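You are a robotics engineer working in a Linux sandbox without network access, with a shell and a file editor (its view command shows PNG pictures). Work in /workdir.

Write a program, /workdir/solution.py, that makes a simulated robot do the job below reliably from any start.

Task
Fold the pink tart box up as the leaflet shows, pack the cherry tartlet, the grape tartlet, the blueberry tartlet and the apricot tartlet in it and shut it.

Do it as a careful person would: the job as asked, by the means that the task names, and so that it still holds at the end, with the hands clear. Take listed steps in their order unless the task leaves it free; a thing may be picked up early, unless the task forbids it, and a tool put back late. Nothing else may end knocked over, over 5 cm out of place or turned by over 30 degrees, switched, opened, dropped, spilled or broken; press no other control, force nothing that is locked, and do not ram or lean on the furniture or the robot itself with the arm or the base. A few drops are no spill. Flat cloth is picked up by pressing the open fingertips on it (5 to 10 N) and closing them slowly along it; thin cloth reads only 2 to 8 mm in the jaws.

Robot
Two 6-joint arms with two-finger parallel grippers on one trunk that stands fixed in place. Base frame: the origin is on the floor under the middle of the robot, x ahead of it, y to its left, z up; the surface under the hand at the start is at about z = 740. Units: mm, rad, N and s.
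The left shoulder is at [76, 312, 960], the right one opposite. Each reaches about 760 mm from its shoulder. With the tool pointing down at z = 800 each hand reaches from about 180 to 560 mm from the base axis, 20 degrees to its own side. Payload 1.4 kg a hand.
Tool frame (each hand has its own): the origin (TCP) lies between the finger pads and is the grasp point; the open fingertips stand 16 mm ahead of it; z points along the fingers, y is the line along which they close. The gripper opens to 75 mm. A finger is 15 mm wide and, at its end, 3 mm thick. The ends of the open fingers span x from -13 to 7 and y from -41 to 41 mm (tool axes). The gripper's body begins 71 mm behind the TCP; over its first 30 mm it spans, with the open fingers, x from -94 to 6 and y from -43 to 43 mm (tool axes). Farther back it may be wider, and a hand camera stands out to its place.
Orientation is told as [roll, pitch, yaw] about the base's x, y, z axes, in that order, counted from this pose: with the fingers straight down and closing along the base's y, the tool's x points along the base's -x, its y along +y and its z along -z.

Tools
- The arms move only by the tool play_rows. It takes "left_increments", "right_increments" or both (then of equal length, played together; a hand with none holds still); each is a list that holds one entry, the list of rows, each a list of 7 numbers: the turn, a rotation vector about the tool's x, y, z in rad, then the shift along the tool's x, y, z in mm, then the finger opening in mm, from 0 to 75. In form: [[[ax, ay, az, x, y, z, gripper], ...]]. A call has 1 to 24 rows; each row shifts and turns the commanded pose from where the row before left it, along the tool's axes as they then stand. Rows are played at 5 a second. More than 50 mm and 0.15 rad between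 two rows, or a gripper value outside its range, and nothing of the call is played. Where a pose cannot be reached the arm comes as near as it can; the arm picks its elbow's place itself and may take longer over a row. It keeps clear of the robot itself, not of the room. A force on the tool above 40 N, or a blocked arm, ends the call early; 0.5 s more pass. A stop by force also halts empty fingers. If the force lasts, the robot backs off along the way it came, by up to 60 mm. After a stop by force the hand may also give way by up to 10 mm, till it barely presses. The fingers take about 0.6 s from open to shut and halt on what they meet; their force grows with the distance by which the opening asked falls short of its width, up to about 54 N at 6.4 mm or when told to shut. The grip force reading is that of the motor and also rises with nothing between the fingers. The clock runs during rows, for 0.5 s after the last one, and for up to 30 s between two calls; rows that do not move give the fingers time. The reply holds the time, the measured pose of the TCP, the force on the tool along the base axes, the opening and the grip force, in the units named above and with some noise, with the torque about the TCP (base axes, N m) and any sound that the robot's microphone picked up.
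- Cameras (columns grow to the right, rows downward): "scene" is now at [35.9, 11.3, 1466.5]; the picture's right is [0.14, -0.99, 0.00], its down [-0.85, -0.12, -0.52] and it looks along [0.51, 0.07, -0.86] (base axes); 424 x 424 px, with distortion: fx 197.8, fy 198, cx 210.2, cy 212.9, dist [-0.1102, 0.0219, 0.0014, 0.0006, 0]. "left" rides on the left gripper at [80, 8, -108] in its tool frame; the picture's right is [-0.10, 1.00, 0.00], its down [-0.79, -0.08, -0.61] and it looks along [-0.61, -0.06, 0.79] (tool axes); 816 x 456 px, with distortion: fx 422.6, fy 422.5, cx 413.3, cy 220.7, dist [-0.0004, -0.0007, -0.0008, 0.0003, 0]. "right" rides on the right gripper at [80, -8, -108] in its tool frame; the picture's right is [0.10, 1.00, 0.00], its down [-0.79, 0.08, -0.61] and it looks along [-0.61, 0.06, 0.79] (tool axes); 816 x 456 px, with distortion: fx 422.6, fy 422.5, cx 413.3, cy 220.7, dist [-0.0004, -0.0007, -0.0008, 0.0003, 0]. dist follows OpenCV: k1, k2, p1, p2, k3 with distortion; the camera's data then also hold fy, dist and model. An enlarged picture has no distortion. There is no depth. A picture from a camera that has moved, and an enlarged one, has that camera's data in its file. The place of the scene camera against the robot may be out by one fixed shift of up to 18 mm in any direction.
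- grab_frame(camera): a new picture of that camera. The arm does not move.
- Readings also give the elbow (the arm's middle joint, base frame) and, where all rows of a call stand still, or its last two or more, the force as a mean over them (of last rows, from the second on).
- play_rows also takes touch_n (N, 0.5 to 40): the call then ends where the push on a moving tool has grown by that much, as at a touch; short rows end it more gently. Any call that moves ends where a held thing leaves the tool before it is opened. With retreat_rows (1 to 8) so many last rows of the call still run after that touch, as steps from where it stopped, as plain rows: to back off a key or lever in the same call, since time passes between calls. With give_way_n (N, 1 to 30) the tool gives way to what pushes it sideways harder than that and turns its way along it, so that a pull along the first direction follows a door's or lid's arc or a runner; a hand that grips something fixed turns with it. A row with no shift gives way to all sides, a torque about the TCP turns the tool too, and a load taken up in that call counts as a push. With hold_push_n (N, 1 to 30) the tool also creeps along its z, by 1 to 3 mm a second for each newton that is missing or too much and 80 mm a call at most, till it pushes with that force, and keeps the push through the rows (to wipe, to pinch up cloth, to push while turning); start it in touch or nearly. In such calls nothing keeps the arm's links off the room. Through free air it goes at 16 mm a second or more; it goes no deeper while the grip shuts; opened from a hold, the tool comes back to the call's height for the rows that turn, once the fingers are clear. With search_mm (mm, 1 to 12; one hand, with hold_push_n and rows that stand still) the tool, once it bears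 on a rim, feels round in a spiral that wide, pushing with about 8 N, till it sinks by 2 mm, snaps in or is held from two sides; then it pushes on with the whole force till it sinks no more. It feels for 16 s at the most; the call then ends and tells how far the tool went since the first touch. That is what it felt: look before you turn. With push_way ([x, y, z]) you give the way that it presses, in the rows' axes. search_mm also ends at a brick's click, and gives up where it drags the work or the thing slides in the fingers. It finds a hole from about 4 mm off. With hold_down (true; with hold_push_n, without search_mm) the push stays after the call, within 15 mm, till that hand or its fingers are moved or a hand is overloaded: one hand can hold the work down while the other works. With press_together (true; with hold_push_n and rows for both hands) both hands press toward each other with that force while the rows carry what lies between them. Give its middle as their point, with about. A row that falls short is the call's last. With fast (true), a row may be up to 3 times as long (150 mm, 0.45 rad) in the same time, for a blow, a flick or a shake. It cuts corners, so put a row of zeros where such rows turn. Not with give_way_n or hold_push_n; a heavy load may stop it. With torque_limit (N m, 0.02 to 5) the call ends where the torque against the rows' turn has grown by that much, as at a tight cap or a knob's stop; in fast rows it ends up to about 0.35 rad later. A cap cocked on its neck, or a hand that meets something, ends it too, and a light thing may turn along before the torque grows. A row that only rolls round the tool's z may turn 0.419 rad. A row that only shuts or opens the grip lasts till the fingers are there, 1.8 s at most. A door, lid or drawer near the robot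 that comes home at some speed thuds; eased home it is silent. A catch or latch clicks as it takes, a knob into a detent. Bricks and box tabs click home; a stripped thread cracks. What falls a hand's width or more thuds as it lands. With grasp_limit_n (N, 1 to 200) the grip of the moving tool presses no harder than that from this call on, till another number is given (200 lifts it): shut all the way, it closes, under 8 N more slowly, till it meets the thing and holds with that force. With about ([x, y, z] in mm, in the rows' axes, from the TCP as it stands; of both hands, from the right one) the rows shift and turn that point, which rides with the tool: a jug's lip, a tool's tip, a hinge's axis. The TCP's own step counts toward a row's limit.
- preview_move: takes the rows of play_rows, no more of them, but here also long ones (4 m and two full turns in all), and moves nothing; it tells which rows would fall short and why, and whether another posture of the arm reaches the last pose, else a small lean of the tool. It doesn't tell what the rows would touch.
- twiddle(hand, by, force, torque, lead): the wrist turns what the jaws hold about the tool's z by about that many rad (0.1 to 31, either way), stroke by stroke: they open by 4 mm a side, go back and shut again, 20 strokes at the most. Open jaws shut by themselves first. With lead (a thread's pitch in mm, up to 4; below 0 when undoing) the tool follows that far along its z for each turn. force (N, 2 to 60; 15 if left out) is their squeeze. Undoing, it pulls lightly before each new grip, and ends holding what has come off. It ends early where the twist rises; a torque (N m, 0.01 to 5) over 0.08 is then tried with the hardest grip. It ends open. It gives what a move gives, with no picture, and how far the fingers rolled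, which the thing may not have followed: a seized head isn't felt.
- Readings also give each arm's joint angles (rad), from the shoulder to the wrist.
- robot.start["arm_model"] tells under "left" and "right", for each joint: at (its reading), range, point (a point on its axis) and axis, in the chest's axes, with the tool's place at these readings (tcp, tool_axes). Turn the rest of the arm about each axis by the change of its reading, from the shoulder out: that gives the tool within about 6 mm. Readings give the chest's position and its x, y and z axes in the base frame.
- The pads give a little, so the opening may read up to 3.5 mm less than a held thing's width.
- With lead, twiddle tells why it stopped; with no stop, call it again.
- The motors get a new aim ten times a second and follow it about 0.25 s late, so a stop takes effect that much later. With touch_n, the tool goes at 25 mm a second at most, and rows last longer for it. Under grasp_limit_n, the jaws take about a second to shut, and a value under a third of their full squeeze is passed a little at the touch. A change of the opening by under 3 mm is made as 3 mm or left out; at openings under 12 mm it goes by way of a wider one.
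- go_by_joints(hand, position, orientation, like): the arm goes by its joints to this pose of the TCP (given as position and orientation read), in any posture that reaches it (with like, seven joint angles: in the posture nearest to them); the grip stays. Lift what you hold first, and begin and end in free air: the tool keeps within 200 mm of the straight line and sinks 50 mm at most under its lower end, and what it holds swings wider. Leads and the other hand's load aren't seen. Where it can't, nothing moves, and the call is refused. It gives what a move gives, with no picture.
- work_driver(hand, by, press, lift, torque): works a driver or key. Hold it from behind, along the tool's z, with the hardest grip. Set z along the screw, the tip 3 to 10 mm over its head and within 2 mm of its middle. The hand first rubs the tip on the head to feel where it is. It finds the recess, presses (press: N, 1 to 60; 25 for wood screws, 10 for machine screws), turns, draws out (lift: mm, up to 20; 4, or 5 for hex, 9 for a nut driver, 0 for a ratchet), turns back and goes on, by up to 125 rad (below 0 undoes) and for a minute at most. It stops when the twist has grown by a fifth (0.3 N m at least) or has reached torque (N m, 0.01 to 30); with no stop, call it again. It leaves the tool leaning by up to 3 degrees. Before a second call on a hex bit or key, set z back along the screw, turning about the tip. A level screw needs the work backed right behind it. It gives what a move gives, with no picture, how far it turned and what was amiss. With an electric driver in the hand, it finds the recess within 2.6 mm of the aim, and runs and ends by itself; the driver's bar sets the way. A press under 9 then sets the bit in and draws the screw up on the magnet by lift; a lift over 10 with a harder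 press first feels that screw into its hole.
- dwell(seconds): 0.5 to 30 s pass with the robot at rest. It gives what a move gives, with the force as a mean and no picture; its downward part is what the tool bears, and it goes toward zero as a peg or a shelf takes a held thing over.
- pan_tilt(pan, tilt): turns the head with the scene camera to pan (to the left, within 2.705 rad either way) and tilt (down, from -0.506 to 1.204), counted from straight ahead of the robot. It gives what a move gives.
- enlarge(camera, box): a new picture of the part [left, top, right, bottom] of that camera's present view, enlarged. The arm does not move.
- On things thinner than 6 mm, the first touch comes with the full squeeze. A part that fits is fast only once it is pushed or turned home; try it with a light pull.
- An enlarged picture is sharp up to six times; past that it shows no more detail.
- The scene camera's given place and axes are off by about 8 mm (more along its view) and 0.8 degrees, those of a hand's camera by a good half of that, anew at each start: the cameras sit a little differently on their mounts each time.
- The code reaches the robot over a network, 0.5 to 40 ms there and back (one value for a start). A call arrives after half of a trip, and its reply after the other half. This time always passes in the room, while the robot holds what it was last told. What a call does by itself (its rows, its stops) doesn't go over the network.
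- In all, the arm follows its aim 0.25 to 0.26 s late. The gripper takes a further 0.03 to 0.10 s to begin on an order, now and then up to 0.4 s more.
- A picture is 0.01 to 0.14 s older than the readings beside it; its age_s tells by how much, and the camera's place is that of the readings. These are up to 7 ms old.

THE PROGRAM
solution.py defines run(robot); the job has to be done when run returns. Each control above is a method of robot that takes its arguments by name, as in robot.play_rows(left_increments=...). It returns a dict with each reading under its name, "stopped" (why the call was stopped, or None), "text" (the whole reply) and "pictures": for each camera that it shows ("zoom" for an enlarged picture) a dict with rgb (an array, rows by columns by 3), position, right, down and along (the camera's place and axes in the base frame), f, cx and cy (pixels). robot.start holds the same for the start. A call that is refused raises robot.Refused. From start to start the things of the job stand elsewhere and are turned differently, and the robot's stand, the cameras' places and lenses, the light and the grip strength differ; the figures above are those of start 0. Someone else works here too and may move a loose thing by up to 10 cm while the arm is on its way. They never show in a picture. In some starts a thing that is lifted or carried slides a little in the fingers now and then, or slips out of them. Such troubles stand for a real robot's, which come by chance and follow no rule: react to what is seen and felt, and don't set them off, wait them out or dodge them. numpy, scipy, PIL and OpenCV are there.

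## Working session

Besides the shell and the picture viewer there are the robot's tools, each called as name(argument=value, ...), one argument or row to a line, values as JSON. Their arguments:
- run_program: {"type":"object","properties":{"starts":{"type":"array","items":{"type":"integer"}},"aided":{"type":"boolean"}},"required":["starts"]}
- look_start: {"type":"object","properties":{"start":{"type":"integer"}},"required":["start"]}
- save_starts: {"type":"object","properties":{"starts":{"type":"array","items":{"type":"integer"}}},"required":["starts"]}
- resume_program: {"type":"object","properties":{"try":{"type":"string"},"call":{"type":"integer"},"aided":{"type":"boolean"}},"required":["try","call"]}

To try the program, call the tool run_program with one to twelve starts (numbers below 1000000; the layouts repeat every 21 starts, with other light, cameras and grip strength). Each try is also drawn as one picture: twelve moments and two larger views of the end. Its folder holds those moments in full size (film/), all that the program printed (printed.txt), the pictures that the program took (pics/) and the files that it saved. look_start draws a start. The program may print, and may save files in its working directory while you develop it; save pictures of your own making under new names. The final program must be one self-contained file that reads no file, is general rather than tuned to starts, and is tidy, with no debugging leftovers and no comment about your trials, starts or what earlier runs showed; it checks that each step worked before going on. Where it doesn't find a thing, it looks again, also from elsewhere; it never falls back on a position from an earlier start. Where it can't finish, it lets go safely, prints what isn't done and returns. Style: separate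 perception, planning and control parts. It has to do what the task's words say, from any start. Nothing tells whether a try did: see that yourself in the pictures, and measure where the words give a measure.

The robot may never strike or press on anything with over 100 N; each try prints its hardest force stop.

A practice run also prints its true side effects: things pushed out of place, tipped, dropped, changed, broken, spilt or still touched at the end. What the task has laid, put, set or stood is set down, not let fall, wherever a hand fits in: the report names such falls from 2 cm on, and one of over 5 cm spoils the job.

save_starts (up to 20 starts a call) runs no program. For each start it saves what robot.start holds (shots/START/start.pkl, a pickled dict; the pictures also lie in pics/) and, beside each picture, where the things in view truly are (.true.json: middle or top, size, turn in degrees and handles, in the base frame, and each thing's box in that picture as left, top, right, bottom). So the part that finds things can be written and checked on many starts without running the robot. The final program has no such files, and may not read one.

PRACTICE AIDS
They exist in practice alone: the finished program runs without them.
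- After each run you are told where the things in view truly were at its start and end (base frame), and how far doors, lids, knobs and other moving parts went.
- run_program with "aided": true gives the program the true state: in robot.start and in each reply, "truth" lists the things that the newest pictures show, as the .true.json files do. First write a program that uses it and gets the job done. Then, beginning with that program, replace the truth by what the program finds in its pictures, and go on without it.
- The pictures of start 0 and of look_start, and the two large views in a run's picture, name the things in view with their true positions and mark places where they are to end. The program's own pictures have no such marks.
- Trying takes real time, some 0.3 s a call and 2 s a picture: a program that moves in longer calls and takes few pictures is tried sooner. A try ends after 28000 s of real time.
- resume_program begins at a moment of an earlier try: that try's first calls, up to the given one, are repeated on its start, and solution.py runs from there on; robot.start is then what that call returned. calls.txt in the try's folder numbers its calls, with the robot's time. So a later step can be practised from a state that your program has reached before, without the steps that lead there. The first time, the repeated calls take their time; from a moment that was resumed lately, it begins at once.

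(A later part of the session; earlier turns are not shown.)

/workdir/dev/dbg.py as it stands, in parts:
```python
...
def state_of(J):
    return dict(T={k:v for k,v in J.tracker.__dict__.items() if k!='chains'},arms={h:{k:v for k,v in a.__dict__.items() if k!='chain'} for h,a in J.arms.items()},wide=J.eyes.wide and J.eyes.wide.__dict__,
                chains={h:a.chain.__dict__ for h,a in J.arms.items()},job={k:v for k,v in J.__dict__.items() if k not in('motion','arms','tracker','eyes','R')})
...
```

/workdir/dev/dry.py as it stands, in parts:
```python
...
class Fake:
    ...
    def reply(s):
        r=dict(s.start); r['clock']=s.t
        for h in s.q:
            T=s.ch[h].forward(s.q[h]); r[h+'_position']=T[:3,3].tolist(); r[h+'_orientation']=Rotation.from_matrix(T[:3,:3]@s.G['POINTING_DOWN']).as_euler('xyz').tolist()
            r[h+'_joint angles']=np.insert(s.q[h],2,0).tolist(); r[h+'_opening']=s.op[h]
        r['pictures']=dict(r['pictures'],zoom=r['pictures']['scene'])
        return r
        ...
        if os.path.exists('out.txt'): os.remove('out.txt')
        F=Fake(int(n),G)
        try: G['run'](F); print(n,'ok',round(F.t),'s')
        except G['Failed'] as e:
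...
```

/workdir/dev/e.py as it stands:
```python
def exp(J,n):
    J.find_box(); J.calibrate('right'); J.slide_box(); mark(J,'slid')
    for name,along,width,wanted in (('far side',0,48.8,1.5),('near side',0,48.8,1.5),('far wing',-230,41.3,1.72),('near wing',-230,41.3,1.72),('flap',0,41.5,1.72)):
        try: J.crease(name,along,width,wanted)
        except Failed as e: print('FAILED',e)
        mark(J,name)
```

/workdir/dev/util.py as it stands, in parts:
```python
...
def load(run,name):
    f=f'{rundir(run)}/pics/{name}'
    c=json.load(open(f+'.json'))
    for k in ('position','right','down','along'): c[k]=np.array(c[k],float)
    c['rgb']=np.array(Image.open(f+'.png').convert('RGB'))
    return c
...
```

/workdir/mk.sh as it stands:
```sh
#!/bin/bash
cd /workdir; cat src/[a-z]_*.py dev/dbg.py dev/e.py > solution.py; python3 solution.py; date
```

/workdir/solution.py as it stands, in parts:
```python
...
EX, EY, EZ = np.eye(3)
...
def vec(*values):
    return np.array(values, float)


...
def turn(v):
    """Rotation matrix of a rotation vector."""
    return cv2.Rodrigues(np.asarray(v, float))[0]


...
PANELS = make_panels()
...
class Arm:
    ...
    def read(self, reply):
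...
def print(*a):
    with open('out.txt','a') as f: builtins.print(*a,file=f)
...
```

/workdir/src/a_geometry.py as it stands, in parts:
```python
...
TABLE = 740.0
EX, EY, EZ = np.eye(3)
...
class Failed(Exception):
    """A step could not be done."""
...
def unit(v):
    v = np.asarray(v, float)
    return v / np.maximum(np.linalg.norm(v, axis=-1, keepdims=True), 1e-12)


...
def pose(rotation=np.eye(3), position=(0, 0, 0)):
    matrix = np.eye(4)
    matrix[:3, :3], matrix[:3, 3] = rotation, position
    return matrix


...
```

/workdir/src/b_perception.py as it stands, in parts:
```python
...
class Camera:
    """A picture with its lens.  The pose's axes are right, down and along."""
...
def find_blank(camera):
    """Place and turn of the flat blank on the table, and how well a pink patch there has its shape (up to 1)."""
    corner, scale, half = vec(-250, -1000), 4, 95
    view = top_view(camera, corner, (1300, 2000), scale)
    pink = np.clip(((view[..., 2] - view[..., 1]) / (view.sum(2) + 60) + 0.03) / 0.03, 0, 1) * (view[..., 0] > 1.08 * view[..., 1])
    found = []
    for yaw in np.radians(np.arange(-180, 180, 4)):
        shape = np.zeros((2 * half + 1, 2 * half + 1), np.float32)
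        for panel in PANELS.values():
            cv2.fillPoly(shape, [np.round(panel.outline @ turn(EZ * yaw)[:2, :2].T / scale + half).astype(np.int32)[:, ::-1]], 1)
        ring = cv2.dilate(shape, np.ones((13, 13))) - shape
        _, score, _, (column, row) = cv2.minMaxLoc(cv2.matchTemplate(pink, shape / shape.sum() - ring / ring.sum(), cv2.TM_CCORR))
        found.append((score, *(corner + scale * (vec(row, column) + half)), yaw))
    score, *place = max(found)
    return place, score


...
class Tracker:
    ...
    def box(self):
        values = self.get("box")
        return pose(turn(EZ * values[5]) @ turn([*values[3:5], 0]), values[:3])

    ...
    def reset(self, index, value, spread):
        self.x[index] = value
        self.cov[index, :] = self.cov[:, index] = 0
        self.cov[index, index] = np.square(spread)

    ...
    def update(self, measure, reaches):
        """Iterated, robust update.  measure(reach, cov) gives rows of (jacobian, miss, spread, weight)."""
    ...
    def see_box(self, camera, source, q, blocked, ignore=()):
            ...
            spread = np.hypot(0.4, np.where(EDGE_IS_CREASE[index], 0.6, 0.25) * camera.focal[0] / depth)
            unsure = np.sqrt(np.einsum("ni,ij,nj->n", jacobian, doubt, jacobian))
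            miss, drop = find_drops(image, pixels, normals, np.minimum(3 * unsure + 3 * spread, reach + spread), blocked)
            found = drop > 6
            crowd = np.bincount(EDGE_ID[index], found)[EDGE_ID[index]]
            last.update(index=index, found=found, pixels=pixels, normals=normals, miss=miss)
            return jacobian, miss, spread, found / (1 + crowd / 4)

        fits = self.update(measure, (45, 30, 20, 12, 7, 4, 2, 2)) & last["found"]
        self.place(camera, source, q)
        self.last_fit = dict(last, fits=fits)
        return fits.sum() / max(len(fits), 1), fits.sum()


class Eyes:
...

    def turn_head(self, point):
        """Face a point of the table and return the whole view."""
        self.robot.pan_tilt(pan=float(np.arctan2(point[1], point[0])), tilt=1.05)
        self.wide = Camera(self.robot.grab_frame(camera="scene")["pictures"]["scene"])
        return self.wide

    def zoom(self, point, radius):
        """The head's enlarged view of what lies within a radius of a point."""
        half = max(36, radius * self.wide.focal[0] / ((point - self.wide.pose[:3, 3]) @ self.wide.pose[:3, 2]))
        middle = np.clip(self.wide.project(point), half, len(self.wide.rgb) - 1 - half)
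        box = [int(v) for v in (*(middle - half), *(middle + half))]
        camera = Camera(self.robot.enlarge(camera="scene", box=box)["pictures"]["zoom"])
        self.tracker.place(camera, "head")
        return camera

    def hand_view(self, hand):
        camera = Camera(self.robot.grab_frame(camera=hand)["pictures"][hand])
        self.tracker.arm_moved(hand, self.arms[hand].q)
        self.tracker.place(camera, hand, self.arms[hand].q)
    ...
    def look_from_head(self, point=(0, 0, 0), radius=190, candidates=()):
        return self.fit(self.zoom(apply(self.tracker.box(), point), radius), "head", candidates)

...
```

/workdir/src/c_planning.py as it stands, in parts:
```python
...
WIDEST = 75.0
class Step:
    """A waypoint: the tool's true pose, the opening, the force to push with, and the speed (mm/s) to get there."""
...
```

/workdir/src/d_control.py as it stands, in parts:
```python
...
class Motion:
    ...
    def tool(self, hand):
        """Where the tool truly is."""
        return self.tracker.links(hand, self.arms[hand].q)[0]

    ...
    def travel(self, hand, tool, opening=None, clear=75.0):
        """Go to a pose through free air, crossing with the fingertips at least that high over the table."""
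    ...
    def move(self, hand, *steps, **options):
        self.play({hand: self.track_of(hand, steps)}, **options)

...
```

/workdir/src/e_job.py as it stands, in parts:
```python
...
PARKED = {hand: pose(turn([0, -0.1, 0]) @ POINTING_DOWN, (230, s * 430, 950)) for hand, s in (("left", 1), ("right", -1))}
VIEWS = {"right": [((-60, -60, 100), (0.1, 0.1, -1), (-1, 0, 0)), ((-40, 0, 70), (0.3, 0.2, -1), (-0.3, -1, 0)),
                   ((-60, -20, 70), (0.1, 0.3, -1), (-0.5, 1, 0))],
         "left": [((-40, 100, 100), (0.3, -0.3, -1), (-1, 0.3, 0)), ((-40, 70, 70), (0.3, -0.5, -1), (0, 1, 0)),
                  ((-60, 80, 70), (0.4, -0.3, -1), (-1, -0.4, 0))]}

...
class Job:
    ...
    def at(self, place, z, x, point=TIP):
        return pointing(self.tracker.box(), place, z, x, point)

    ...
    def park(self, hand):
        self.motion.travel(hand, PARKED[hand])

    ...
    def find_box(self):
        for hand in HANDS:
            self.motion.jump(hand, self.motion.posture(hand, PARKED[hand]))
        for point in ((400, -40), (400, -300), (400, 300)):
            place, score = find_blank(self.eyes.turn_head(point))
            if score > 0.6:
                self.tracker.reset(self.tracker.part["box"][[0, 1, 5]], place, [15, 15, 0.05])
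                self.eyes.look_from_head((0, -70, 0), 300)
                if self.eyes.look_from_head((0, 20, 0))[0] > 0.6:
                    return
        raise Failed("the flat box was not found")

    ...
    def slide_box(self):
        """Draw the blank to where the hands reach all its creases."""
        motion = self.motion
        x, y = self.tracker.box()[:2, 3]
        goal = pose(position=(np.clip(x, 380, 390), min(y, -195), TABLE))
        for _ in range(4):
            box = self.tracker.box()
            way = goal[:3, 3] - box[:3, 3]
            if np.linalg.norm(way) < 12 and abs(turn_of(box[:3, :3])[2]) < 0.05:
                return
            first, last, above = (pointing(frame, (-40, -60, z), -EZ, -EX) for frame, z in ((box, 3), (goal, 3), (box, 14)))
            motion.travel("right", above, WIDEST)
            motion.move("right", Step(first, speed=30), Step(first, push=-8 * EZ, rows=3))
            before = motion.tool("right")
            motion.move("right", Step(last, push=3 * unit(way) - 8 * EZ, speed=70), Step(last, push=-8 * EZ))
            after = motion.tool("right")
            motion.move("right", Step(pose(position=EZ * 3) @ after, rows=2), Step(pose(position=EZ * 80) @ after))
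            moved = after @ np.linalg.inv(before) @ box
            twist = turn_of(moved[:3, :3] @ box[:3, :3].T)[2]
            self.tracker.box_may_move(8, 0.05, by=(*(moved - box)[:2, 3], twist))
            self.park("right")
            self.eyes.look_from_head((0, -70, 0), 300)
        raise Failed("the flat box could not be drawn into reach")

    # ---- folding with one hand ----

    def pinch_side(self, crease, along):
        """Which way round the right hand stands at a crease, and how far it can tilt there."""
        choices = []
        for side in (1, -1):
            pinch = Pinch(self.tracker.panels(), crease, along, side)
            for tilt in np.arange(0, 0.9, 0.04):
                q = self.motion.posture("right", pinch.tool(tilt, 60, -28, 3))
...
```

View /workdir/tmp/a.png

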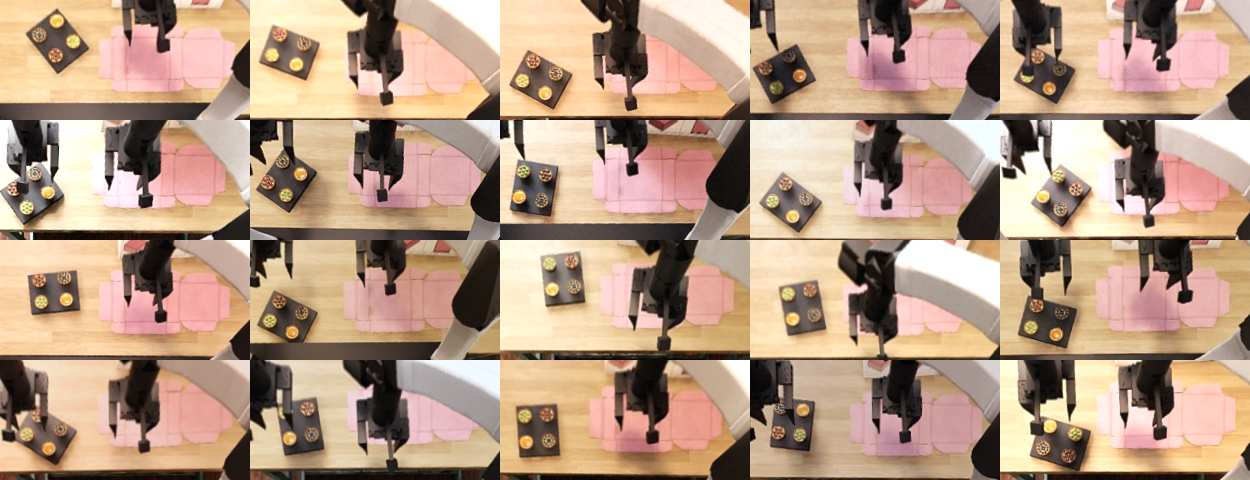

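```bash
cd /workdir && python3 - <<'E'
p='src/b_perception.py'; s=open(p).read()
old=s[s.index('    pink = np.clip(((view'):s.index('    score, *place = max(found)')]
new='''    pinkness = np.log(view + 8) @ np.float32([1, -2, 1])
    masks = [(pinkness > level).astype(np.float32) for level in (0.0, 0.07, 0.15)]
    found = []
    for yaw in np.radians(np.arange(-180, 180, 4)):
        shape = np.zeros((2 * half + 1, 2 * half + 1), np.float32)
        for panel in PANELS.values():
            cv2.fillPoly(shape, [np.round(panel.outline @ turn(EZ * yaw)[:2, :2].T / scale + half).astype(np.int32)[:, ::-1]], 1)
        ring = cv2.dilate(shape, np.ones((13, 13))) - shape
        for mask in masks:
            _, score, _, (column, row) = cv2.minMaxLoc(cv2.matchTemplate(mask, shape / shape.sum() - ring / ring.sum(), cv2.TM_CCORR))
            found.append((score, *(corner + scale * (vec(row, column) + half)), yaw))
'''
s=s.replace(old,new)
s=s.replace("fits = self.update(measure, (45, 30,","fits = self.update(measure, (70, 45, 30,")
open(p,'w').write(s)
p='src/e_job.py'; s=open(p).read()
s=s.replace('score > 0.6:','score > 0.45:')
s=s.replace('''VIEWS = {"right": [((-60, -60, 100), (0.1, 0.1, -1), (-1, 0, 0)), (''','''VIEWS = {"right": [((-90, -60, 190), (0.2, 0.05, -1), (-1, 0, 0)), ((-60, -60, 100), (0.1, 0.1, -1), (-1, 0, 0)),
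                   (''').replace('''(-0.3, -1, 0)),
                   ((-60, -20''','''(-0.3, -1, 0)), ((-60, -20''')
s=s.replace('''"left": [((-40, 100, 100), (0.3, -0.3, -1), (-1, 0.3, 0)), ((-40, 70, 70), (0.3, -0.5, -1), (0, 1, 0)),
                  (''','''"left": [((-70, 120, 190), (0.3, -0.4, -1), (-1, 0.3, 0)), ((-40, 100, 100), (0.3, -0.3, -1), (-1, 0.3, 0)),
                  ((-40, 70, 70), (0.3, -0.5, -1), (0, 1, 0)), (''')
open(p,'w').write(s)
E
./mk.sh; cat > tmp/t.py <<'E'
import runpy,pickle,json,numpy as np,time
np.set_printoptions(suppress=True)
G=runpy.run_path('/workdir/solution.py')
for n in range(20):
    st=pickle.load(open(f'/workdir/shots/{n}/start.pkl','rb')); t=time.time()
    print(n,*[np.round(v,2) for v in G['find_blank'](G['Camera'](st['pictures']['scene']))],end=' | ')
E
python3 tmp/t.py; python3 - <<'E'
p='/workdir/dev/dry.py'; s=open(p).read()
s=s.replace("r['pictures']=dict(r['pictures'],zoom=r['pictures']['scene'])","r['pictures']=dict(r['pictures'],zoom=r['pictures']['scene']); r['stopped']=None")
s=s.replace("        F=Fake(int(n),G)\n","        F=Fake(int(n),G); b=[t for t in F.start['truth'] if t['name']=='pink tart box'][0]['centre']; G['run'].__globals__['find_blank']=lambda c:([b[0],b[1],0],1)\n")
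open(p,'w').write(s)
E
cd /workdir; time python3 dev/dry.py 0 6 12 5; cat tmp/dry/out.txt | head -30 | cut -c1-150
```

```text
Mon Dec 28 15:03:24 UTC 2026
0 [ 362. -208.    0.] 0.92 | 1 [ 442. -176.    0.] 0.69 | 2 [ 442.   -160.     -0.28] 0.64 | 3 [ 414. -192.    0.] 0.82 | 4 [ 410. -240.    0.] 0.87 | 5 [ 478. -276.    0.] 0.74 | 6 [426. -96.   0.] 0.78 | 7 [ 358. -176.    0.] 0.86 | 8 [ 434. -164.    0.] 0.76 | 9 [446. -92.   0.] 0.74 | 10 [ 398. -192.    0.] 0.84 | 11 [ 362. -168.    0.] 0.8 | 12 [ 526. -156.    0.] 0.82 | 13 [ 494. -116.    0.] 0.64 | 14 [ 414. -240.    0.] 0.89 | 15 [ 534. -200.    0.] 0.78 | 16 [ 530.   -144.     -0.07] 0.64 | 17 [ 458. -160.    0.] 0.84 | 18 [ 442. -152.    0.] 0.8 | 19 [ 478. -208.    0.] 0.73 | #7 travel r[-88 -98 191][-87 -23 195] e[3 -0 3] F[-1 1 -0] g75/0 | (360,-191,2)y0 
#17 slide_box r[-45 -101 -11][-46 -26 -12] e[-6 -4 -15] F[-1 1 -0] g75/0 | 
#18 slide_box r[-21 -108 -9][-21 -33 -10] e[-1 -7 -13] F[-1 1 -0] g75/0 | 
#19 slide_box r[-12 -113 83][-13 -38 80] e[8 -5 11] F[-1 1 -0] g75/0 | 
END 21 30.000000000000004 (360,-191,2)y0 Traceback (most recent call last):
  File "/workdir/dev/dry.py", line 41, in <module>
    try: G['run'](F); print(n,'ok',round(F.t),'s')
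         ~~~~~~~~^^^
  File "/workdir/solution.py", line 1240, in run
    try: exp(J,resumed(J))
         ~~~^^^^^^^^^^^^^^
  File "/workdir/solution.py", line 1246, in exp
    J.find_box(); J.calibrate('right'); J.slide_box(); mark(J,'slid')
                                                       ~~~~^^^^^^^^^^
  File "/workdir/solution.py", line 1199, in mark
    R=J.R; pickle.dump(dict(state_of(J),n=R.n,truth=R.truth,clock=R.clock),open(f'cp{R.n}.pkl','wb')); print(f'== CP {R.n} t={R.clock:.0f} {tag} | {R.tr(True)}')
           ~~~~~~~~~~~^^^^^^^^^^^^^^^^^^^^^^^^^^^^^^^^^^^^^^^^^^^^^^^^^^^^^^^^^^^^^^^^^^^^^^^^^^^^^^^
AttributeError: Can't get local object 'instrument.<locals>.<lambda>'

real	0m0.614s
user	0m0.723s
sys	0m0.039s
```

```bash
cd /workdir && sed -i "s/if k!='chains'},arms/if k not in('chains','see_fingers')},arms/" dev/dbg.py && ./mk.sh && time python3 dev/dry.py 0 6 12 5; grep -E "FAILED|CP|cut|reach" tmp/dry/out.txt | cut -c1-150
```

```text
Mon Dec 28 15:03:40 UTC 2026
0 ok 377 s
6 ok 389 s
12 ok 389 s
5 ok 384 s
== CP 27 t=38 slid | (460,-291,2)y0 
== CP 45 t=73 far side | (460,-291,2)y0 
== CP 64 t=109 near side | (460,-291,2)y0 
FAILED the far wing does not stay up
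== CP 110 t=206 far wing | (460,-291,2)y0 
FAILED the near wing does not stay up
== CP 156 t=291 near wing | (460,-291,2)y0 
FAILED the flap does not stay up
== CP 202 t=384 flap | (460,-291,2)y0 
real	0m13.778s
user	0m13.439s
sys	0m0.108s
```

run_program(
  starts=[0,6,12],
  aided=true,
)

```text
start 0: the program ran to its end; ended at 60 s after 39 calls; force stops 0; side effects: none; picture: runs/025_start0/film.png
truly, at the start (base frame, mm): pink tart box middle [360.0, -191.0, 742.0], turned 180.0 degrees; cherry tartlet middle [362.0, 165.0, 762.0], turned -51.0 degrees; pink tart box inside top [360.0, -193.0, 743.0], turned 180.0 degrees; grape tartlet middle [415.0, 98.0, 762.0], turned -28.0 degrees; blueberry tartlet middle [440.0, 228.0, 762.0], turned -5.0 degrees; apricot tartlet middle [494.0, 160.0, 762.0], turned 18.0 degrees; pink tart box front wall middle [360.0, -80.0, 741.0], turned to 0.0 degrees (shut 90.0, open 0.0); pink tart box right front ear middle [254.0, -79.0, 741.0], turned to 0.0 degrees (shut 90.0, open 0.0); pink tart box wall top middle [360.0, -52.0, 741.0], turned to -0.0 degrees (shut 90.0, open 0.0); pink tart box right side middle [254.0, -191.0, 742.0], turned to -0.0 degrees (shut 90.0, open 0.0); pink tart box inner wall middle [360.0, -25.0, 741.0], turned to -0.0 degrees (shut 90.0, open 0.0); pink tart box left front ear middle [466.0, -79.0, 741.0], turned to 0.0 degrees (shut 90.0, open 0.0); pink tart box left side middle [466.0, -191.0, 742.0], turned to -0.0 degrees (shut 90.0, open 0.0); pink tart box back wall middle [360.0, -303.0, 742.0], turned to -0.0 degrees (shut 90.0, open 0.0); pink tart box right back ear middle [254.0, -302.0, 742.0], turned to -0.0 degrees (shut 90.0, open 0.0);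 pink tart box left back ear middle [466.0, -302.0, 742.0], turned to -0.0 degrees (shut 90.0, open 0.0)
truly, at the end (base frame, mm): pink tart box middle [373.0, -192.0, 742.0], turned 180.0 degrees; cherry tartlet middle [362.0, 165.0, 762.0], turned -51.0 degrees; pink tart box inside top [373.0, -194.0, 743.0], turned 180.0 degrees; grape tartlet middle [415.0, 98.0, 762.0], turned -28.0 degrees; blueberry tartlet middle [440.0, 228.0, 762.0], turned -5.0 degrees; apricot tartlet middle [494.0, 160.0, 762.0], turned 18.0 degrees; pink tart box right lid wing middle [276.0, -413.0, 742.0], turned to 0.0 degrees (shut 90.0, open 0.0); pink tart box right back ear middle [266.0, -303.0, 742.0], turned to 0.0 degrees (shut 90.0, open 0.0); pink tart box lid middle [372.0, -410.0, 741.0], turned to -0.0 degrees (shut 90.0, open 0.0); pink tart box lid flap middle [372.0, -511.0, 741.0], turned to 0.0 degrees (shut 90.0, open 0.0); pink tart box back wall middle [372.0, -304.0, 742.0], turned to -0.0 degrees (shut 90.0, open 0.0); pink tart box left lid wing middle [468.0, -413.0, 742.0], turned to 0.0 degrees (shut 90.0, open 0.0); pink tart box right side middle [267.0, -192.0, 742.0], turned to 0.0 degrees (shut 90.0, open 0.0); pink tart box left back ear middle [478.0, -303.0, 742.0], turned to 0.0 degrees (shut 90.0, open 0.0); pink tart box left side middle [479.0, -193.0, 742.0], turned to 0.0 degrees (shut 90.0, open 0.0); pastry board middle [428.0, 163.0, 746.0], turned -51.0 degrees
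truly, parts that move: pink tart box front wall turns from 90 (shut) to 0 (open) degrees: 0 at the start, 0 to 0 on the way, 0 at the end; pink tart box right front ear turns from 90 (shut) to 0 (open) degrees: 0 at the start, 0 to 0 on the way, 0 at the end; pink tart box wall top turns from 90 (shut) to 0 (open) degrees: -0 at the start, -0 to -0 on the way, -0 at the end; pink tart box right side turns from 90 (shut) to 0 (open) degrees: -0 at the start, -0 to -0 on the way, 0 at the end; pink tart box inner wall turns from 90 (shut) to 0 (open) degrees: -0 at the start, -0 to -0 on the way, -0 at the end; pink tart box left front ear turns from 90 (shut) to 0 (open) degrees: 0 at the start, 0 to 0 on the way, 0 at the end; pink tart box left side turns from 90 (shut) to 0 (open) degrees: -0 at the start, -0 to -0 on the way, 0 at the end; pink tart box back wall turns from 90 (shut) to 0 (open) degrees: -0 at the start, -0 to -0 on the way, -0 at the end

start 6: the program ran to its end; ended at 62 s after 39 calls; force stops 0; side effects: none; picture: runs/025_start6/film.png
truly, at the start (base frame, mm): pink tart box middle [410.0, -92.0, 742.0], turned -180.0 degrees; cherry tartlet middle [359.0, 411.0, 762.0], turned -124.0 degrees; pink tart box inside top [410.0, -94.0, 743.0], turned -180.0 degrees; grape tartlet middle [311.0, 340.0, 762.0], turned -101.0 degrees; blueberry tartlet middle [442.0, 356.0, 762.0], turned -78.0 degrees; apricot tartlet middle [394.0, 284.0, 762.0], turned -55.0 degrees; pink tart box right front ear middle [304.0, 20.0, 741.0], turned to 0.0 degrees (shut 90.0, open 0.0); pink tart box right side middle [304.0, -92.0, 742.0], turned to -0.0 degrees (shut 90.0, open 0.0); pink tart box front wall middle [410.0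, 19.0, 741.0], turned to 0.0 degrees (shut 90.0, open 0.0); pink tart box wall top middle [410.0, 47.0, 741.0], turned to -0.0 degrees (shut 90.0, open 0.0); pink tart box inner wall middle [409.0, 74.0, 741.0], turned to -0.0 degrees (shut 90.0, open 0.0); pastry board middle [377.0, 348.0, 746.0], turned -124.0 degrees; pink tart box right back ear middle [304.0, -203.0, 742.0], turned to -0.0 degrees (shut 90.0, open 0.0); pink tart box back wall middle [410.0, -204.0, 742.0], turned to -0.0 degrees (shut 90.0, open 0.0); pink tart box left front ear middle [516.0, 20.0, 741.0], turned to 0.0 degrees (shut 90.0, open 0.0); pink tart box left side middle [516.0, -92.0, 742.0], turned to -0.0 degrees (shut 90.0, open 0.0)
truly, at the end (base frame, mm): pink tart box middle [382.0, -182.0, 742.0], turned -172.0 degrees; cherry tartlet middle [359.0, 411.0, 762.0], turned -124.0 degrees; pink tart box inside top [382.0, -183.0, 743.0], turned -172.0 degrees; grape tartlet middle [311.0, 340.0, 762.0], turned -101.0 degrees; blueberry tartlet middle [442.0, 356.0, 762.0], turned -78.0 degrees; apricot tartlet middle [394.0, 284.0, 762.0], turned -55.0 degrees; pink tart box right lid wing middle [318.0, -414.0, 742.0], turned to 0.0 degrees (shut 90.0, open 0.0); pink tart box right back ear middle [293.0, -306.0, 742.0], turned to 0.0 degrees (shut 90.0, open 0.0); pastry board middle [377.0, 348.0, 746.0], turned -124.0 degrees; pink tart box lid middle [413.0, -397.0, 741.0], turned to 0.0 degrees (shut 90.0, open 0.0); pink tart box lid flap middle [427.0, -497.0, 742.0], turned to 0.0 degrees (shut 90.0, open 0.0); pink tart box back wall middle [398.0, -292.0, 742.0], turned to -0.0 degrees (shut 90.0, open 0.0); pink tart box right side middle [277.0, -197.0,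 742.0], turned to 0.0 degrees (shut 90.0, open 0.0); pink tart box left lid wing middle [508.0, -386.0, 742.0], turned to 0.0 degrees (shut 90.0, open 0.0); pink tart box left back ear middle [502.0, -276.0, 742.0], turned to 0.0 degrees (shut 90.0, open 0.0); pink tart box right front ear middle [261.0, -85.0, 742.0], turned to 0.0 degrees (shut 90.0, open 0.0)
truly, parts that move: pink tart box right front ear turns from 90 (shut) to 0 (open) degrees: 0 at the start, 0 to 0 on the way, 0 at the end; pink tart box right side turns from 90 (shut) to 0 (open) degrees: -0 at the start, -0 to -0 on the way, 0 at the end; pink tart box front wall turns from 90 (shut) to 0 (open) degrees: 0 at the start, 0 to 0 on the way, 0 at the end; pink tart box wall top turns from 90 (shut) to 0 (open) degrees: -0 at the start, -0 to -0 on the way, 0 at the end; pink tart box inner wall turns from 90 (shut) to 0 (open) degrees: -0 at the start, -0 to -0 on the way, -0 at the end; pink tart box right back ear turns from 90 (shut) to 0 (open) degrees: -0 at the start, -0 to -0 on the way, 0 at the end; pink tart box back wall turns from 90 (shut) to 0 (open) degrees: -0 at the start, -0 to -0 on the way, -0 at the end; pink tart box left front ear turns from 90 (shut) to 0 (open) degrees: 0 at the start, 0 to 0 on the way, 0 at the end

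start 12: the program ran to its end; ended at 63 s after 39 calls; force stops 0; side effects: none; picture: runs/025_start12/film.png
truly, at the start (base frame, mm): pink tart box middle [510.0, -142.0, 742.0], turned 180.0 degrees; cherry tartlet middle [628.0, 162.0, 762.0], turned 96.0 degrees; pink tart box inside top [510.0, -143.0, 743.0], turned 180.0 degrees; grape tartlet middle [619.0, 248.0, 762.0], turned 119.0 degrees; blueberry tartlet middle [528.0, 151.0, 762.0], turned 142.0 degrees; apricot tartlet middle [519.0, 237.0, 762.0], turned 165.0 degrees; pink tart box right side middle [404.0, -141.0, 742.0], turned to -0.0 degrees (shut 90.0, open 0.0); pink tart box right front ear middle [404.0, -29.0, 741.0], turned to 0.0 degrees (shut 90.0, open 0.0); pink tart box right back ear middle [404.0, -252.0, 742.0], turned to -0.0 degrees (shut 90.0, open 0.0); pink tart box front wall middle [510.0, -30.0, 741.0], turned to 0.0 degrees (shut 90.0, open 0.0); pink tart box wall top middle [510.0, -2.0, 741.0], turned to -0.0 degrees (shut 90.0, open 0.0); pink tart box inner wall middle [510.0, 25.0, 741.0], turned to -0.0 degrees (shut 90.0, open 0.0); pink tart box back wall middle [510.0, -253.0, 742.0], turned to -0.0 degrees (shut 90.0, open 0.0); pink tart box right lid wing middle [414.0, -362.0, 741.0], turned to 0.0 degrees (shut 90.0, open 0.0); pink tart box left side middle [616.0, -142.0, 742.0], turned to -0.0 degrees (shut 90.0, open 0.0); pink tart box left front ear middle [616.0, -29.0, 741.0], turned to 0.0 degrees (shut 90.0, open 0.0)
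truly, at the end (base frame, mm): pink tart box middle [408.0, -188.0, 742.0], turned 179.0 degrees; cherry tartlet middle [628.0, 162.0, 762.0], turned 96.0 degrees; pink tart box inside top [408.0, -189.0, 743.0], turned 179.0 degrees; grape tartlet middle [619.0, 248.0, 762.0], turned 119.0 degrees; blueberry tartlet middle [528.0, 151.0, 762.0], turned 142.0 degrees; apricot tartlet middle [519.0, 237.0, 762.0], turned 165.0 degrees; pink tart box right lid wing middle [307.0, -406.0, 742.0], turned to 0.0 degrees (shut 90.0, open 0.0); pink tart box right back ear middle [299.0, -296.0, 742.0], turned to 0.0 degrees (shut 90.0, open 0.0); pink tart box lid middle [403.0, -405.0, 741.0], turned to -0.0 degrees (shut 90.0, open 0.0); pink tart box lid flap middle [400.0, -506.0, 741.0], turned to 0.0 degrees (shut 90.0, open 0.0); pink tart box back wall middle [405.0, -299.0, 742.0], turned to 0.0 degrees (shut 90.0, open 0.0); pink tart box right side middle [302.0, -185.0, 742.0], turned to 0.0 degrees (shut 90.0, open 0.0); pink tart box left lid wing middle [499.0, -411.0, 742.0], turned to 0.0 degrees (shut 90.0, open 0.0); pink tart box left back ear middle [511.0, -301.0, 742.0], turned to 0.1 degrees (shut 90.0, open 0.0); pink tart box right front ear middle [305.0, -73.0, 742.0], turned to 0.0 degrees (shut 90.0, open 0.0); pink tart box left side middle [514.0, -190.0, 742.0], turned to 0.1 degrees (shut 90.0, open 0.0)
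truly, parts that move: pink tart box right side turns from 90 (shut) to 0 (open) degrees: -0 at the start, -0 to -0 on the way, 0 at the end; pink tart box right front ear turns from 90 (shut) to 0 (open) degrees: 0 at the start, 0 to 0 on the way, 0 at the end; pink tart box right back ear turns from 90 (shut) to 0 (open) degrees: -0 at the start, -0 to -0 on the way, 0 at the end; pink tart box front wall turns from 90 (shut) to 0 (open) degrees: 0 at the start, 0 to 0 on the way, 0 at the end; pink tart box wall top turns from 90 (shut) to 0 (open) degrees: -0 at the start, -0 to -0 on the way, 0 at the end; pink tart box inner wall turns from 90 (shut) to 0 (open) degrees: -0 at the start, -0 to -0 on the way, -0 at the end; pink tart box back wall turns from 90 (shut) to 0 (open) degrees: -0 at the start, -0 to -0 on the way, 0 at the end; pink tart box right lid wing turns from 90 (shut) to 0 (open) degrees: 0 at the start, 0 to 0 on the way, 0 at the end
```

```bash
cd /workdir && for s in 0 6 12; do cut -c1-190 runs/025_start$s/out.txt | head -32; done; cat runs/025_start6/printed.txt | head
```

```text
  look#5 h 0.93 340 err(-1,-9,0) 
  look#6 h 0.90 258 err(-1,-10,0) 
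#7 travel r[-87 -99 191][-87 -24 195] e[3 -1 3] F[3 0 2] g75/0 | (360,-191,2)y0 
  look#8 r 0.95 193 err(-6,-5,-0) 
  look#10 r 0.95 125 err(-9,-5,-0) 
  look#12 r 0.96 117 err(-12,-6,-0) 
  look#15 r 0.91 79 err(-12,-7,-0) 
#17 slide_box r[-40 -98 4][-40 -23 4] e[0 -1 1] F[1 -2 12] g75/0 | (360,-191,1)y0 
#18 slide_box r[-29 -99 5][-31 -24 4] e[-22 -2 2] F[-6 2 9] g75/0 | (368,-191,1)y0 
#19 slide_box r[-24 -98 88][-26 -23 87] e[4 1 3] F[0 -0 -2] g75/0 | (368,-192,2)y0 
  look#21 h 0.94 351 err(-12,-6,-0) 
#23 slide_box r[-39 -98 4][-38 -23 3] e[1 -1 1] F[-1 -1 12] g75/0 | (368,-192,1)y0 
#24 slide_box r[-32 -99 5][-33 -24 4] e[-16 -1 2] F[-4 1 8] g75/0 | (372,-192,1)y0 
#25 slide_box r[-27 -98 86][-29 -23 86] e[4 1 1] F[-0 0 -2] g75/0 | (372,-192,2)y0 
  look#27 h 0.94 350 err(-11,-6,-0) 
#29 slide_box r[-37 -97 4][-36 -22 3] e[3 1 1] F[2 0 13] g75/0 | (372,-192,1)y0 
#30 slide_box r[-34 -98 5][-35 -23 4] e[-15 -1 1] F[-4 2 10] g75/0 | (373,-192,1)y0 
#31 slide_box r[-29 -96 86][-30 -21 86] e[5 2 2] F[-0 0 -3] g75/0 | (373,-192,2)y0 
  look#33 h 0.90 336 err(-12,-6,-0) 
#35 slide_box r[-39 -98 4][-39 -23 4] e[1 -1 1] F[0 -2 13] g75/0 | (373,-192,1)y0 
#36 slide_box r[-37 -99 5][-38 -24 4] e[-16 -2 2] F[-4 1 10] g75/0 | 
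#37 slide_box r[-31 -98 86][-33 -23 86] e[6 1 2] F[1 1 -2] g75/0 | (373,-192,2)y0 
  look#39 h 0.91 341 err(-12,-6,-0) 
FAILED the flat box could not be drawn into reach ['exp:1246', 'slide_box:1069']
END 39 59.8 (373,-192,2)y0 
  look#5 h 0.94 351 err(9,-13,-1) 
  look#6 h 0.89 247 err(8,-13,-1) 
#7 travel r[-88 -98 186][-88 -23 189] e[2 -1 -2] F[-3 -2 -2] g75/0 | (410,-92,2)y0 
  look#8 r 0.87 174 err(5,-9,-1) 
  look#10 r 0.87 138 err(6,-9,-0) 
  look#12 r 0.91 112 err(5,-7,-1) 
  look#15 r 0.84 87 err(4,-7,-1) 
#17 slide_box r[-38 -98 5][-38 -23 5] e[2 -0 2] F[-2 -2 12] g75/0 | (410,-92,1)y0 
#18 slide_box r[-52 -115 6][-51 -190 6] e[11 3 3] F[4 3 5] g75/0 | (384,-161,2)y7 
#19 slide_box r[-48 -115 88][-48 -190 88] e[4 -0 2] F[0 0 -3] g75/0 | 
  look#21 h 0.99 376 err(4,-6,-0) 
#23 slide_box r[-38 -98 5][-37 -23 5] e[2 -1 2] F[2 -2 13] g75/0 | (384,-161,1)y7 
#24 slide_box r[-41 -118 6][-32 -43 6] e[12 2 3] F[3 3 6] g75/0 | (381,-175,2)y8 
#25 slide_box r[-34 -119 91][-24 -45 91] e[7 -2 5] F[-0 0 -2] g75/0 | 
  look#27 h 0.96 366 err(4,-6,-0) 
#29 slide_box r[-39 -96 5][-39 -21 5] e[1 2 2] F[-1 -1 12] g75/0 | (381,-175,1)y8 
#30 slide_box r[-40 -105 6][-30 -31 6] e[10 1 3] F[2 4 6] g75/0 | (381,-181,1)y8 
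#31 slide_box r[-34 -106 90][-23 -32 90] e[6 -1 4] F[0 2 -2] g75/0 | (381,-181,2)y8 
  look#33 h 0.95 362 err(4,-6,-0) 
#35 slide_box r[-38 -98 5][-37 -23 5] e[3 -0 2] F[-2 -1 13] g75/0 | (381,-181,1)y8 
#36 slide_box r[-39 -99 6][-29 -25 6] e[10 1 3] F[4 3 8] g75/0 | (382,-182,1)y8 
#37 slide_box r[-35 -99 88][-24 -25 88] e[5 -1 2] F[0 1 -2] g75/0 | (382,-182,2)y8 
  look#39 h 0.93 356 err(4,-5,-0) 
FAILED the flat box could not be drawn into reach ['exp:1246', 'slide_box:1069']
END 39 61.5 (382,-182,2)y8 
  look#5 h 0.94 348 err(11,-12,-0) 
  look#6 h 0.91 249 err(10,-12,-0) 
#7 travel r[-90 -98 187][-90 -23 191] e[-0 -1 -1] F[-5 -2 -2] g75/0 | (510,-142,2)y0 
  look#8 r 0.86 175 err(9,-14,0) 
  look#10 r 0.88 144 err(8,-11,-0) 
  look#12 r 0.92 116 err(6,-7,-0) 
  look#15 r 0.75 77 err(6,-7,-0) 
#17 slide_box r[-39 -99 6][-39 -24 6] e[1 -1 3] F[-0 -2 12] g75/0 | (510,-142,1)y0 
#18 slide_box r[-147 -69 6][-147 -144 6] e[18 0 3] F[3 -0 6] g75/0 | (436,-175,1)y-1 
#19 slide_box r[-141 -69 89][-140 -144 90] e[7 -0 4] F[-0 -0 -2] g75/0 | (436,-175,2)y-1 
  look#21 h 0.13 49 err(-22,-7,6) 
#23 slide_box r[-39 -96 6][-39 -21 5] e[1 1 2] F[-1 -2 14] g75/0 | (436,-175,1)y-1 
#24 slide_box r[-54 -104 6][-48 -29 5] e[20 0 3] F[3 1 6] g75/0 | (427,-183,1)y-2 
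#25 slide_box r[-48 -106 89][-42 -31 89] e[6 -2 3] F[-0 0 -1] g75/0 | (427,-183,2)y-2 
  look#27 h 0.92 344 err(6,-7,-0) 
#29 slide_box r[-39 -97 5][-39 -22 5] e[1 1 2] F[-0 -1 12] g75/0 | (427,-183,1)y-2 
#30 slide_box r[-57 -102 5][-60 -27 5] e[22 3 2] F[4 2 7] g75/0 | (414,-186,1)y-2 
#31 slide_box r[-51 -101 87][-55 -26 87] e[6 2 2] F[-0 -0 -2] g75/0 | (414,-186,2)y-2 
  look#33 h 0.91 340 err(7,-7,0) 
#35 slide_box r[-42 -98 5][-41 -23 5] e[-2 -0 2] F[-1 -1 12] g75/0 | (414,-186,1)y-2 
#36 slide_box r[-49 -100 6][-52 -25 6] e[18 2 3] F[3 1 6] g75/0 | (408,-188,1)y-1 
#37 slide_box r[-43 -102 88][-46 -27 88] e[6 -2 2] F[-0 1 -1] g75/0 | (408,-188,2)y-1 
  look#39 h 0.93 345 err(6,-7,-1) 
FAILED the flat box could not be drawn into reach ['exp:1246', 'slide_box:1069']
END 39 62.8 (408,-188,2)y-1 
```

```bash
cd /workdir && python3 - <<'E'
p='src/b_perception.py'; s=open(p).read()
old=s[s.index('    def turn_head('):s.index('    def zoom(')]
new='''    def turn_head(self, point):
        self.robot.pan_tilt(pan=float(np.arctan2(point[1], point[0])), tilt=1.05)

    def wide_view(self):
        self.wide = Camera(self.robot.grab_frame(camera="scene")["pictures"]["scene"])
        self.tracker.place(self.wide, "head")
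        return self.wide

    def see_blank(self):
        """Find the flat blank anew.  Returns whether it was found."""
        place, score = find_blank(self.wide_view())
        if score < 0.45:
            return False
        self.tracker.reset(self.tracker.part["box"][[0, 1, 5]], place, [15, 15, 0.05])
        self.look_from_head((0, -70, 0), 300)
        return self.look_from_head((0, 20, 0))[0] > 0.5

'''
s=s.replace(old,new); open(p,'w').write(s)
p='src/e_job.py'; s=open(p).read()
old=s[s.index('        for point in ((400, -40)'):s.index('        raise Failed("the flat box was not found")')]
s=s.replace(old,'''        for point in ((400, -40), (400, -300), (400, 300)):
            self.eyes.turn_head(point)
            if self.eyes.see_blank():
                return
''')
old=s[s.index('        goal = pose(position=(np.clip'):s.index('    # ---- folding with one hand')]
s=s.replace(old,'''        goal = vec(np.clip(x, 378, 390), min(y, -195), TABLE)
        for attempt in range(5):
            way = goal - self.tracker.box()[:3, 3]
            if np.linalg.norm(way) < (10 if attempt < 3 else 20):
                return
            first, above = (self.at((0, -62, z), -EZ, -EX) for z in (3, 14))
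            last = pose(position=1.25 * way + 4 * unit(way)) @ first
            motion.travel("right", above, WIDEST)
            motion.move("right", Step(first, speed=30), Step(first, push=-8 * EZ, rows=3),
                        Step(first, push=4 * unit(way) - 9 * EZ), Step(last, push=5 * unit(way) - 9 * EZ, speed=70, rows=2))
            after = motion.tool("right")
            motion.move("right", Step(pose(position=EZ * 3) @ after, rows=2), Step(pose(position=EZ * 40) @ after))
            self.park("right")
            if not self.eyes.see_blank():
                break
        raise Failed("the flat box could not be drawn into reach")

''')
open(p,'w').write(s)
E
./mk.sh; python3 dev/dry.py 0 2>&1 | tail -1
```

```text
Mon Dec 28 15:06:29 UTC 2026
0 ok 396 s
```

run_program(
  starts=[6,12],
  aided=true,
)

```text
start 6: the program ran to its end; ended at 503 s after 259 calls; force stops 0; side effects: none; picture: runs/026_start6/film.png
truly, at the start (base frame, mm): pink tart box middle [410.0, -92.0, 742.0], turned -180.0 degrees; cherry tartlet middle [359.0, 411.0, 762.0], turned -124.0 degrees; pink tart box inside top [410.0, -94.0, 743.0], turned -180.0 degrees; grape tartlet middle [311.0, 340.0, 762.0], turned -101.0 degrees; blueberry tartlet middle [442.0, 356.0, 762.0], turned -78.0 degrees; apricot tartlet middle [394.0, 284.0, 762.0], turned -55.0 degrees; pink tart box right front ear middle [304.0, 20.0, 741.0], turned to 0.0 degrees (shut 90.0, open 0.0); pink tart box right side middle [304.0, -92.0, 742.0], turned to -0.0 degrees (shut 90.0, open 0.0); pink tart box front wall middle [410.0, 19.0, 741.0], turned to 0.0 degrees (shut 90.0, open 0.0); pink tart box wall top middle [410.0, 47.0, 741.0], turned to -0.0 degrees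 (shut 90.0, open 0.0); pink tart box inner wall middle [409.0, 74.0, 741.0], turned to -0.0 degrees (shut 90.0, open 0.0); pastry board middle [377.0, 348.0, 746.0], turned -124.0 degrees; pink tart box right back ear middle [304.0, -203.0, 742.0], turned to -0.0 degrees (shut 90.0, open 0.0); pink tart box back wall middle [410.0, -204.0, 742.0], turned to -0.0 degrees (shut 90.0, open 0.0); pink tart box left front ear middle [516.0, 20.0, 741.0], turned to 0.0 degrees (shut 90.0, open 0.0); pink tart box left side middle [516.0, -92.0, 742.0], turned to -0.0 degrees (shut 90.0, open 0.0)
truly, at the end (base frame, mm): pink tart box middle [360.0, -141.0, 742.0], turned 176.0 degrees; cherry tartlet middle [359.0, 411.0, 762.0], turned -124.0 degrees; pink tart box inside top [360.0, -142.0, 743.0], turned 176.0 degrees; grape tartlet middle [311.0, 340.0, 762.0], turned -101.0 degrees; blueberry tartlet middle [442.0, 356.0, 762.0], turned -78.0 degrees; apricot tartlet middle [394.0, 284.0, 762.0], turned -55.0 degrees; pink tart box lid flap middle [336.0, -458.0, 747.0], turned to 15.8 degrees (shut 90.0, open 0.0); pink tart box lid middle [343.0, -357.0, 741.0], turned to 0.0 degrees (shut 90.0, open 0.0); pink tart box left lid wing middle [438.0, -368.0, 745.0], turned to 11.7 degrees (shut 90.0, open 0.0); pink tart box right lid wing middle [247.0, -353.0, 742.0], turned to 0.1 degrees (shut 90.0, open 0.0); pink tart box back wall middle [351.0, -252.0, 742.0], turned to -0.0 degrees (shut 90.0, open 0.0); pink tart box left back ear middle [457.0, -259.0, 745.0], turned to 0.0 degrees (shut 90.0, open 0.0); pink tart box right back ear middle [246.0, -243.0, 742.0], turned to 0.0 degrees (shut 90.0, open 0.0); pastry board middle [377.0, 348.0, 746.0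], turned -124.0 degrees; pink tart box left side middle [465.0, -149.0, 745.0], turned to 7.9 degrees (shut 90.0, open 0.0); pink tart box right side middle [254.0, -133.0, 742.0], turned to 0.1 degrees (shut 90.0, open 0.0)
truly, parts that move: pink tart box right front ear turns from 90 (shut) to 0 (open) degrees: 0 at the start, 0 to 0.1 on the way, 0.1 at the end; pink tart box right side turns from 90 (shut) to 0 (open) degrees: -0 at the start, -0 to 0.1 on the way, 0.1 at the end; pink tart box front wall turns from 90 (shut) to 0 (open) degrees: 0 at the start, 0 to 0.1 on the way, 0.1 at the end; pink tart box wall top turns from 90 (shut) to 0 (open) degrees: -0 at the start, -0 to -0 on the way, -0 at the end; pink tart box inner wall turns from 90 (shut) to 0 (open) degrees: -0 at the start, -0 to -0 on the way, -0 at the end; pink tart box right back ear turns from 90 (shut) to 0 (open) degrees: -0 at the start, -0 to 0.1 on the way, 0 at the end; pink tart box back wall turns from 90 (shut) to 0 (open) degrees: -0 at the start, -0.1 to 0.1 on the way, -0 at the end; pink tart box left front ear turns from 90 (shut) to 0 (open) degrees: 0 at the start, 0 to 0 on the way, 0 at the end

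start 12: the program ran to its end; ended at 480 s after 252 calls; force stops 1, the hardest at 40 N; side effects: none; picture: runs/026_start12/film.png
truly, at the start (base frame, mm): pink tart box middle [510.0, -142.0, 742.0], turned 180.0 degrees; cherry tartlet middle [628.0, 162.0, 762.0], turned 96.0 degrees; pink tart box inside top [510.0, -143.0, 743.0], turned 180.0 degrees; grape tartlet middle [619.0, 248.0, 762.0], turned 119.0 degrees; blueberry tartlet middle [528.0, 151.0, 762.0], turned 142.0 degrees; apricot tartlet middle [519.0, 237.0, 762.0], turned 165.0 degrees; pink tart box right side middle [404.0, -141.0, 742.0], turned to -0.0 degrees (shut 90.0, open 0.0); pink tart box right front ear middle [404.0, -29.0, 741.0], turned to 0.0 degrees (shut 90.0, open 0.0); pink tart box right back ear middle [404.0, -252.0, 742.0], turned to -0.0 degrees (shut 90.0, open 0.0); pink tart box front wall middle [510.0, -30.0, 741.0], turned to 0.0 degrees (shut 90.0, open 0.0); pink tart box wall top middle [510.0, -2.0, 741.0], turned to -0.0 degrees (shut 90.0, open 0.0); pink tart box inner wall middle [510.0, 25.0, 741.0], turned to -0.0 degrees (shut 90.0, open 0.0); pink tart box back wall middle [510.0, -253.0, 742.0], turned to -0.0 degrees (shut 90.0, open 0.0); pink tart box right lid wing middle [414.0, -362.0, 741.0], turned to 0.0 degrees (shut 90.0, open 0.0); pink tart box left side middle [616.0, -142.0, 742.0], turned to -0.0 degrees (shut 90.0, open 0.0); pink tart box left front ear middle [616.0, -29.0, 741.0], turned to 0.0 degrees (shut 90.0, open 0.0)
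truly, at the end (base frame, mm): pink tart box middle [364.0, -131.0, 742.0], turned 174.0 degrees; cherry tartlet middle [628.0, 162.0, 762.0], turned 96.0 degrees; pink tart box inside top [364.0, -133.0, 743.0], turned 174.0 degrees; grape tartlet middle [619.0, 248.0, 762.0], turned 119.0 degrees; blueberry tartlet middle [528.0, 151.0, 762.0], turned 142.0 degrees; apricot tartlet middle [519.0, 237.0, 762.0], turned 165.0 degrees; pink tart box lid flap middle [333.0, -448.0, 746.0], turned to 13.2 degrees (shut 90.0, open 0.0); pink tart box lid middle [343.0, -348.0, 741.0], turned to 0.0 degrees (shut 90.0, open 0.0); pink tart box right lid wing middle [247.0, -341.0, 742.0], turned to 0.0 degrees (shut 90.0, open 0.0); pink tart box left lid wing middle [437.0, -360.0, 747.0], turned to 17.2 degrees (shut 90.0, open 0.0); pink tart box back wall middle [353.0, -242.0, 742.0], turned to -0.0 degrees (shut 90.0, open 0.0); pink tart box right back ear middle [248.0, -231.0, 742.0], turned to 0.0 degrees (shut 90.0, open 0.0); pink tart box left back ear middle [458.0, -252.0, 745.0], turned to 0.0 degrees (shut 90.0, open 0.0); pink tart box right side middle [258.0, -121.0, 742.0], turned to 0.0 degrees (shut 90.0, open 0.0); pink tart box left side middle [469.0, -142.0, 745.0], turned to 9.1 degrees (shut 90.0, open 0.0)
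truly, parts that move: pink tart box right side turns from 90 (shut) to 0 (open) degrees: -0 at the start, -0 to -0 on the way, 0 at the end; pink tart box right front ear turns from 90 (shut) to 0 (open) degrees: 0 at the start, 0 to 0.1 on the way, 0 at the end; pink tart box right back ear turns from 90 (shut) to 0 (open) degrees: -0 at the start, -0 to -0 on the way, 0 at the end; pink tart box front wall turns from 90 (shut) to 0 (open) degrees: 0 at the start, 0 to 0.3 on the way, 0.2 at the end; pink tart box wall top turns from 90 (shut) to 0 (open) degrees: -0 at the start, -0 to -0 on the way, -0 at the end; pink tart box inner wall turns from 90 (shut) to 0 (open) degrees: -0 at the start, -0 to -0 on the way, -0 at the end; pink tart box back wall turns from 90 (shut) to 0 (open) degrees: -0 at the start, -0 to 0.1 on the way, -0 at the end; pink tart box right lid wing turns from 90 (shut) to 0 (open) degrees: 0 at the start, 0 to 0 on the way, 0 at the end
```

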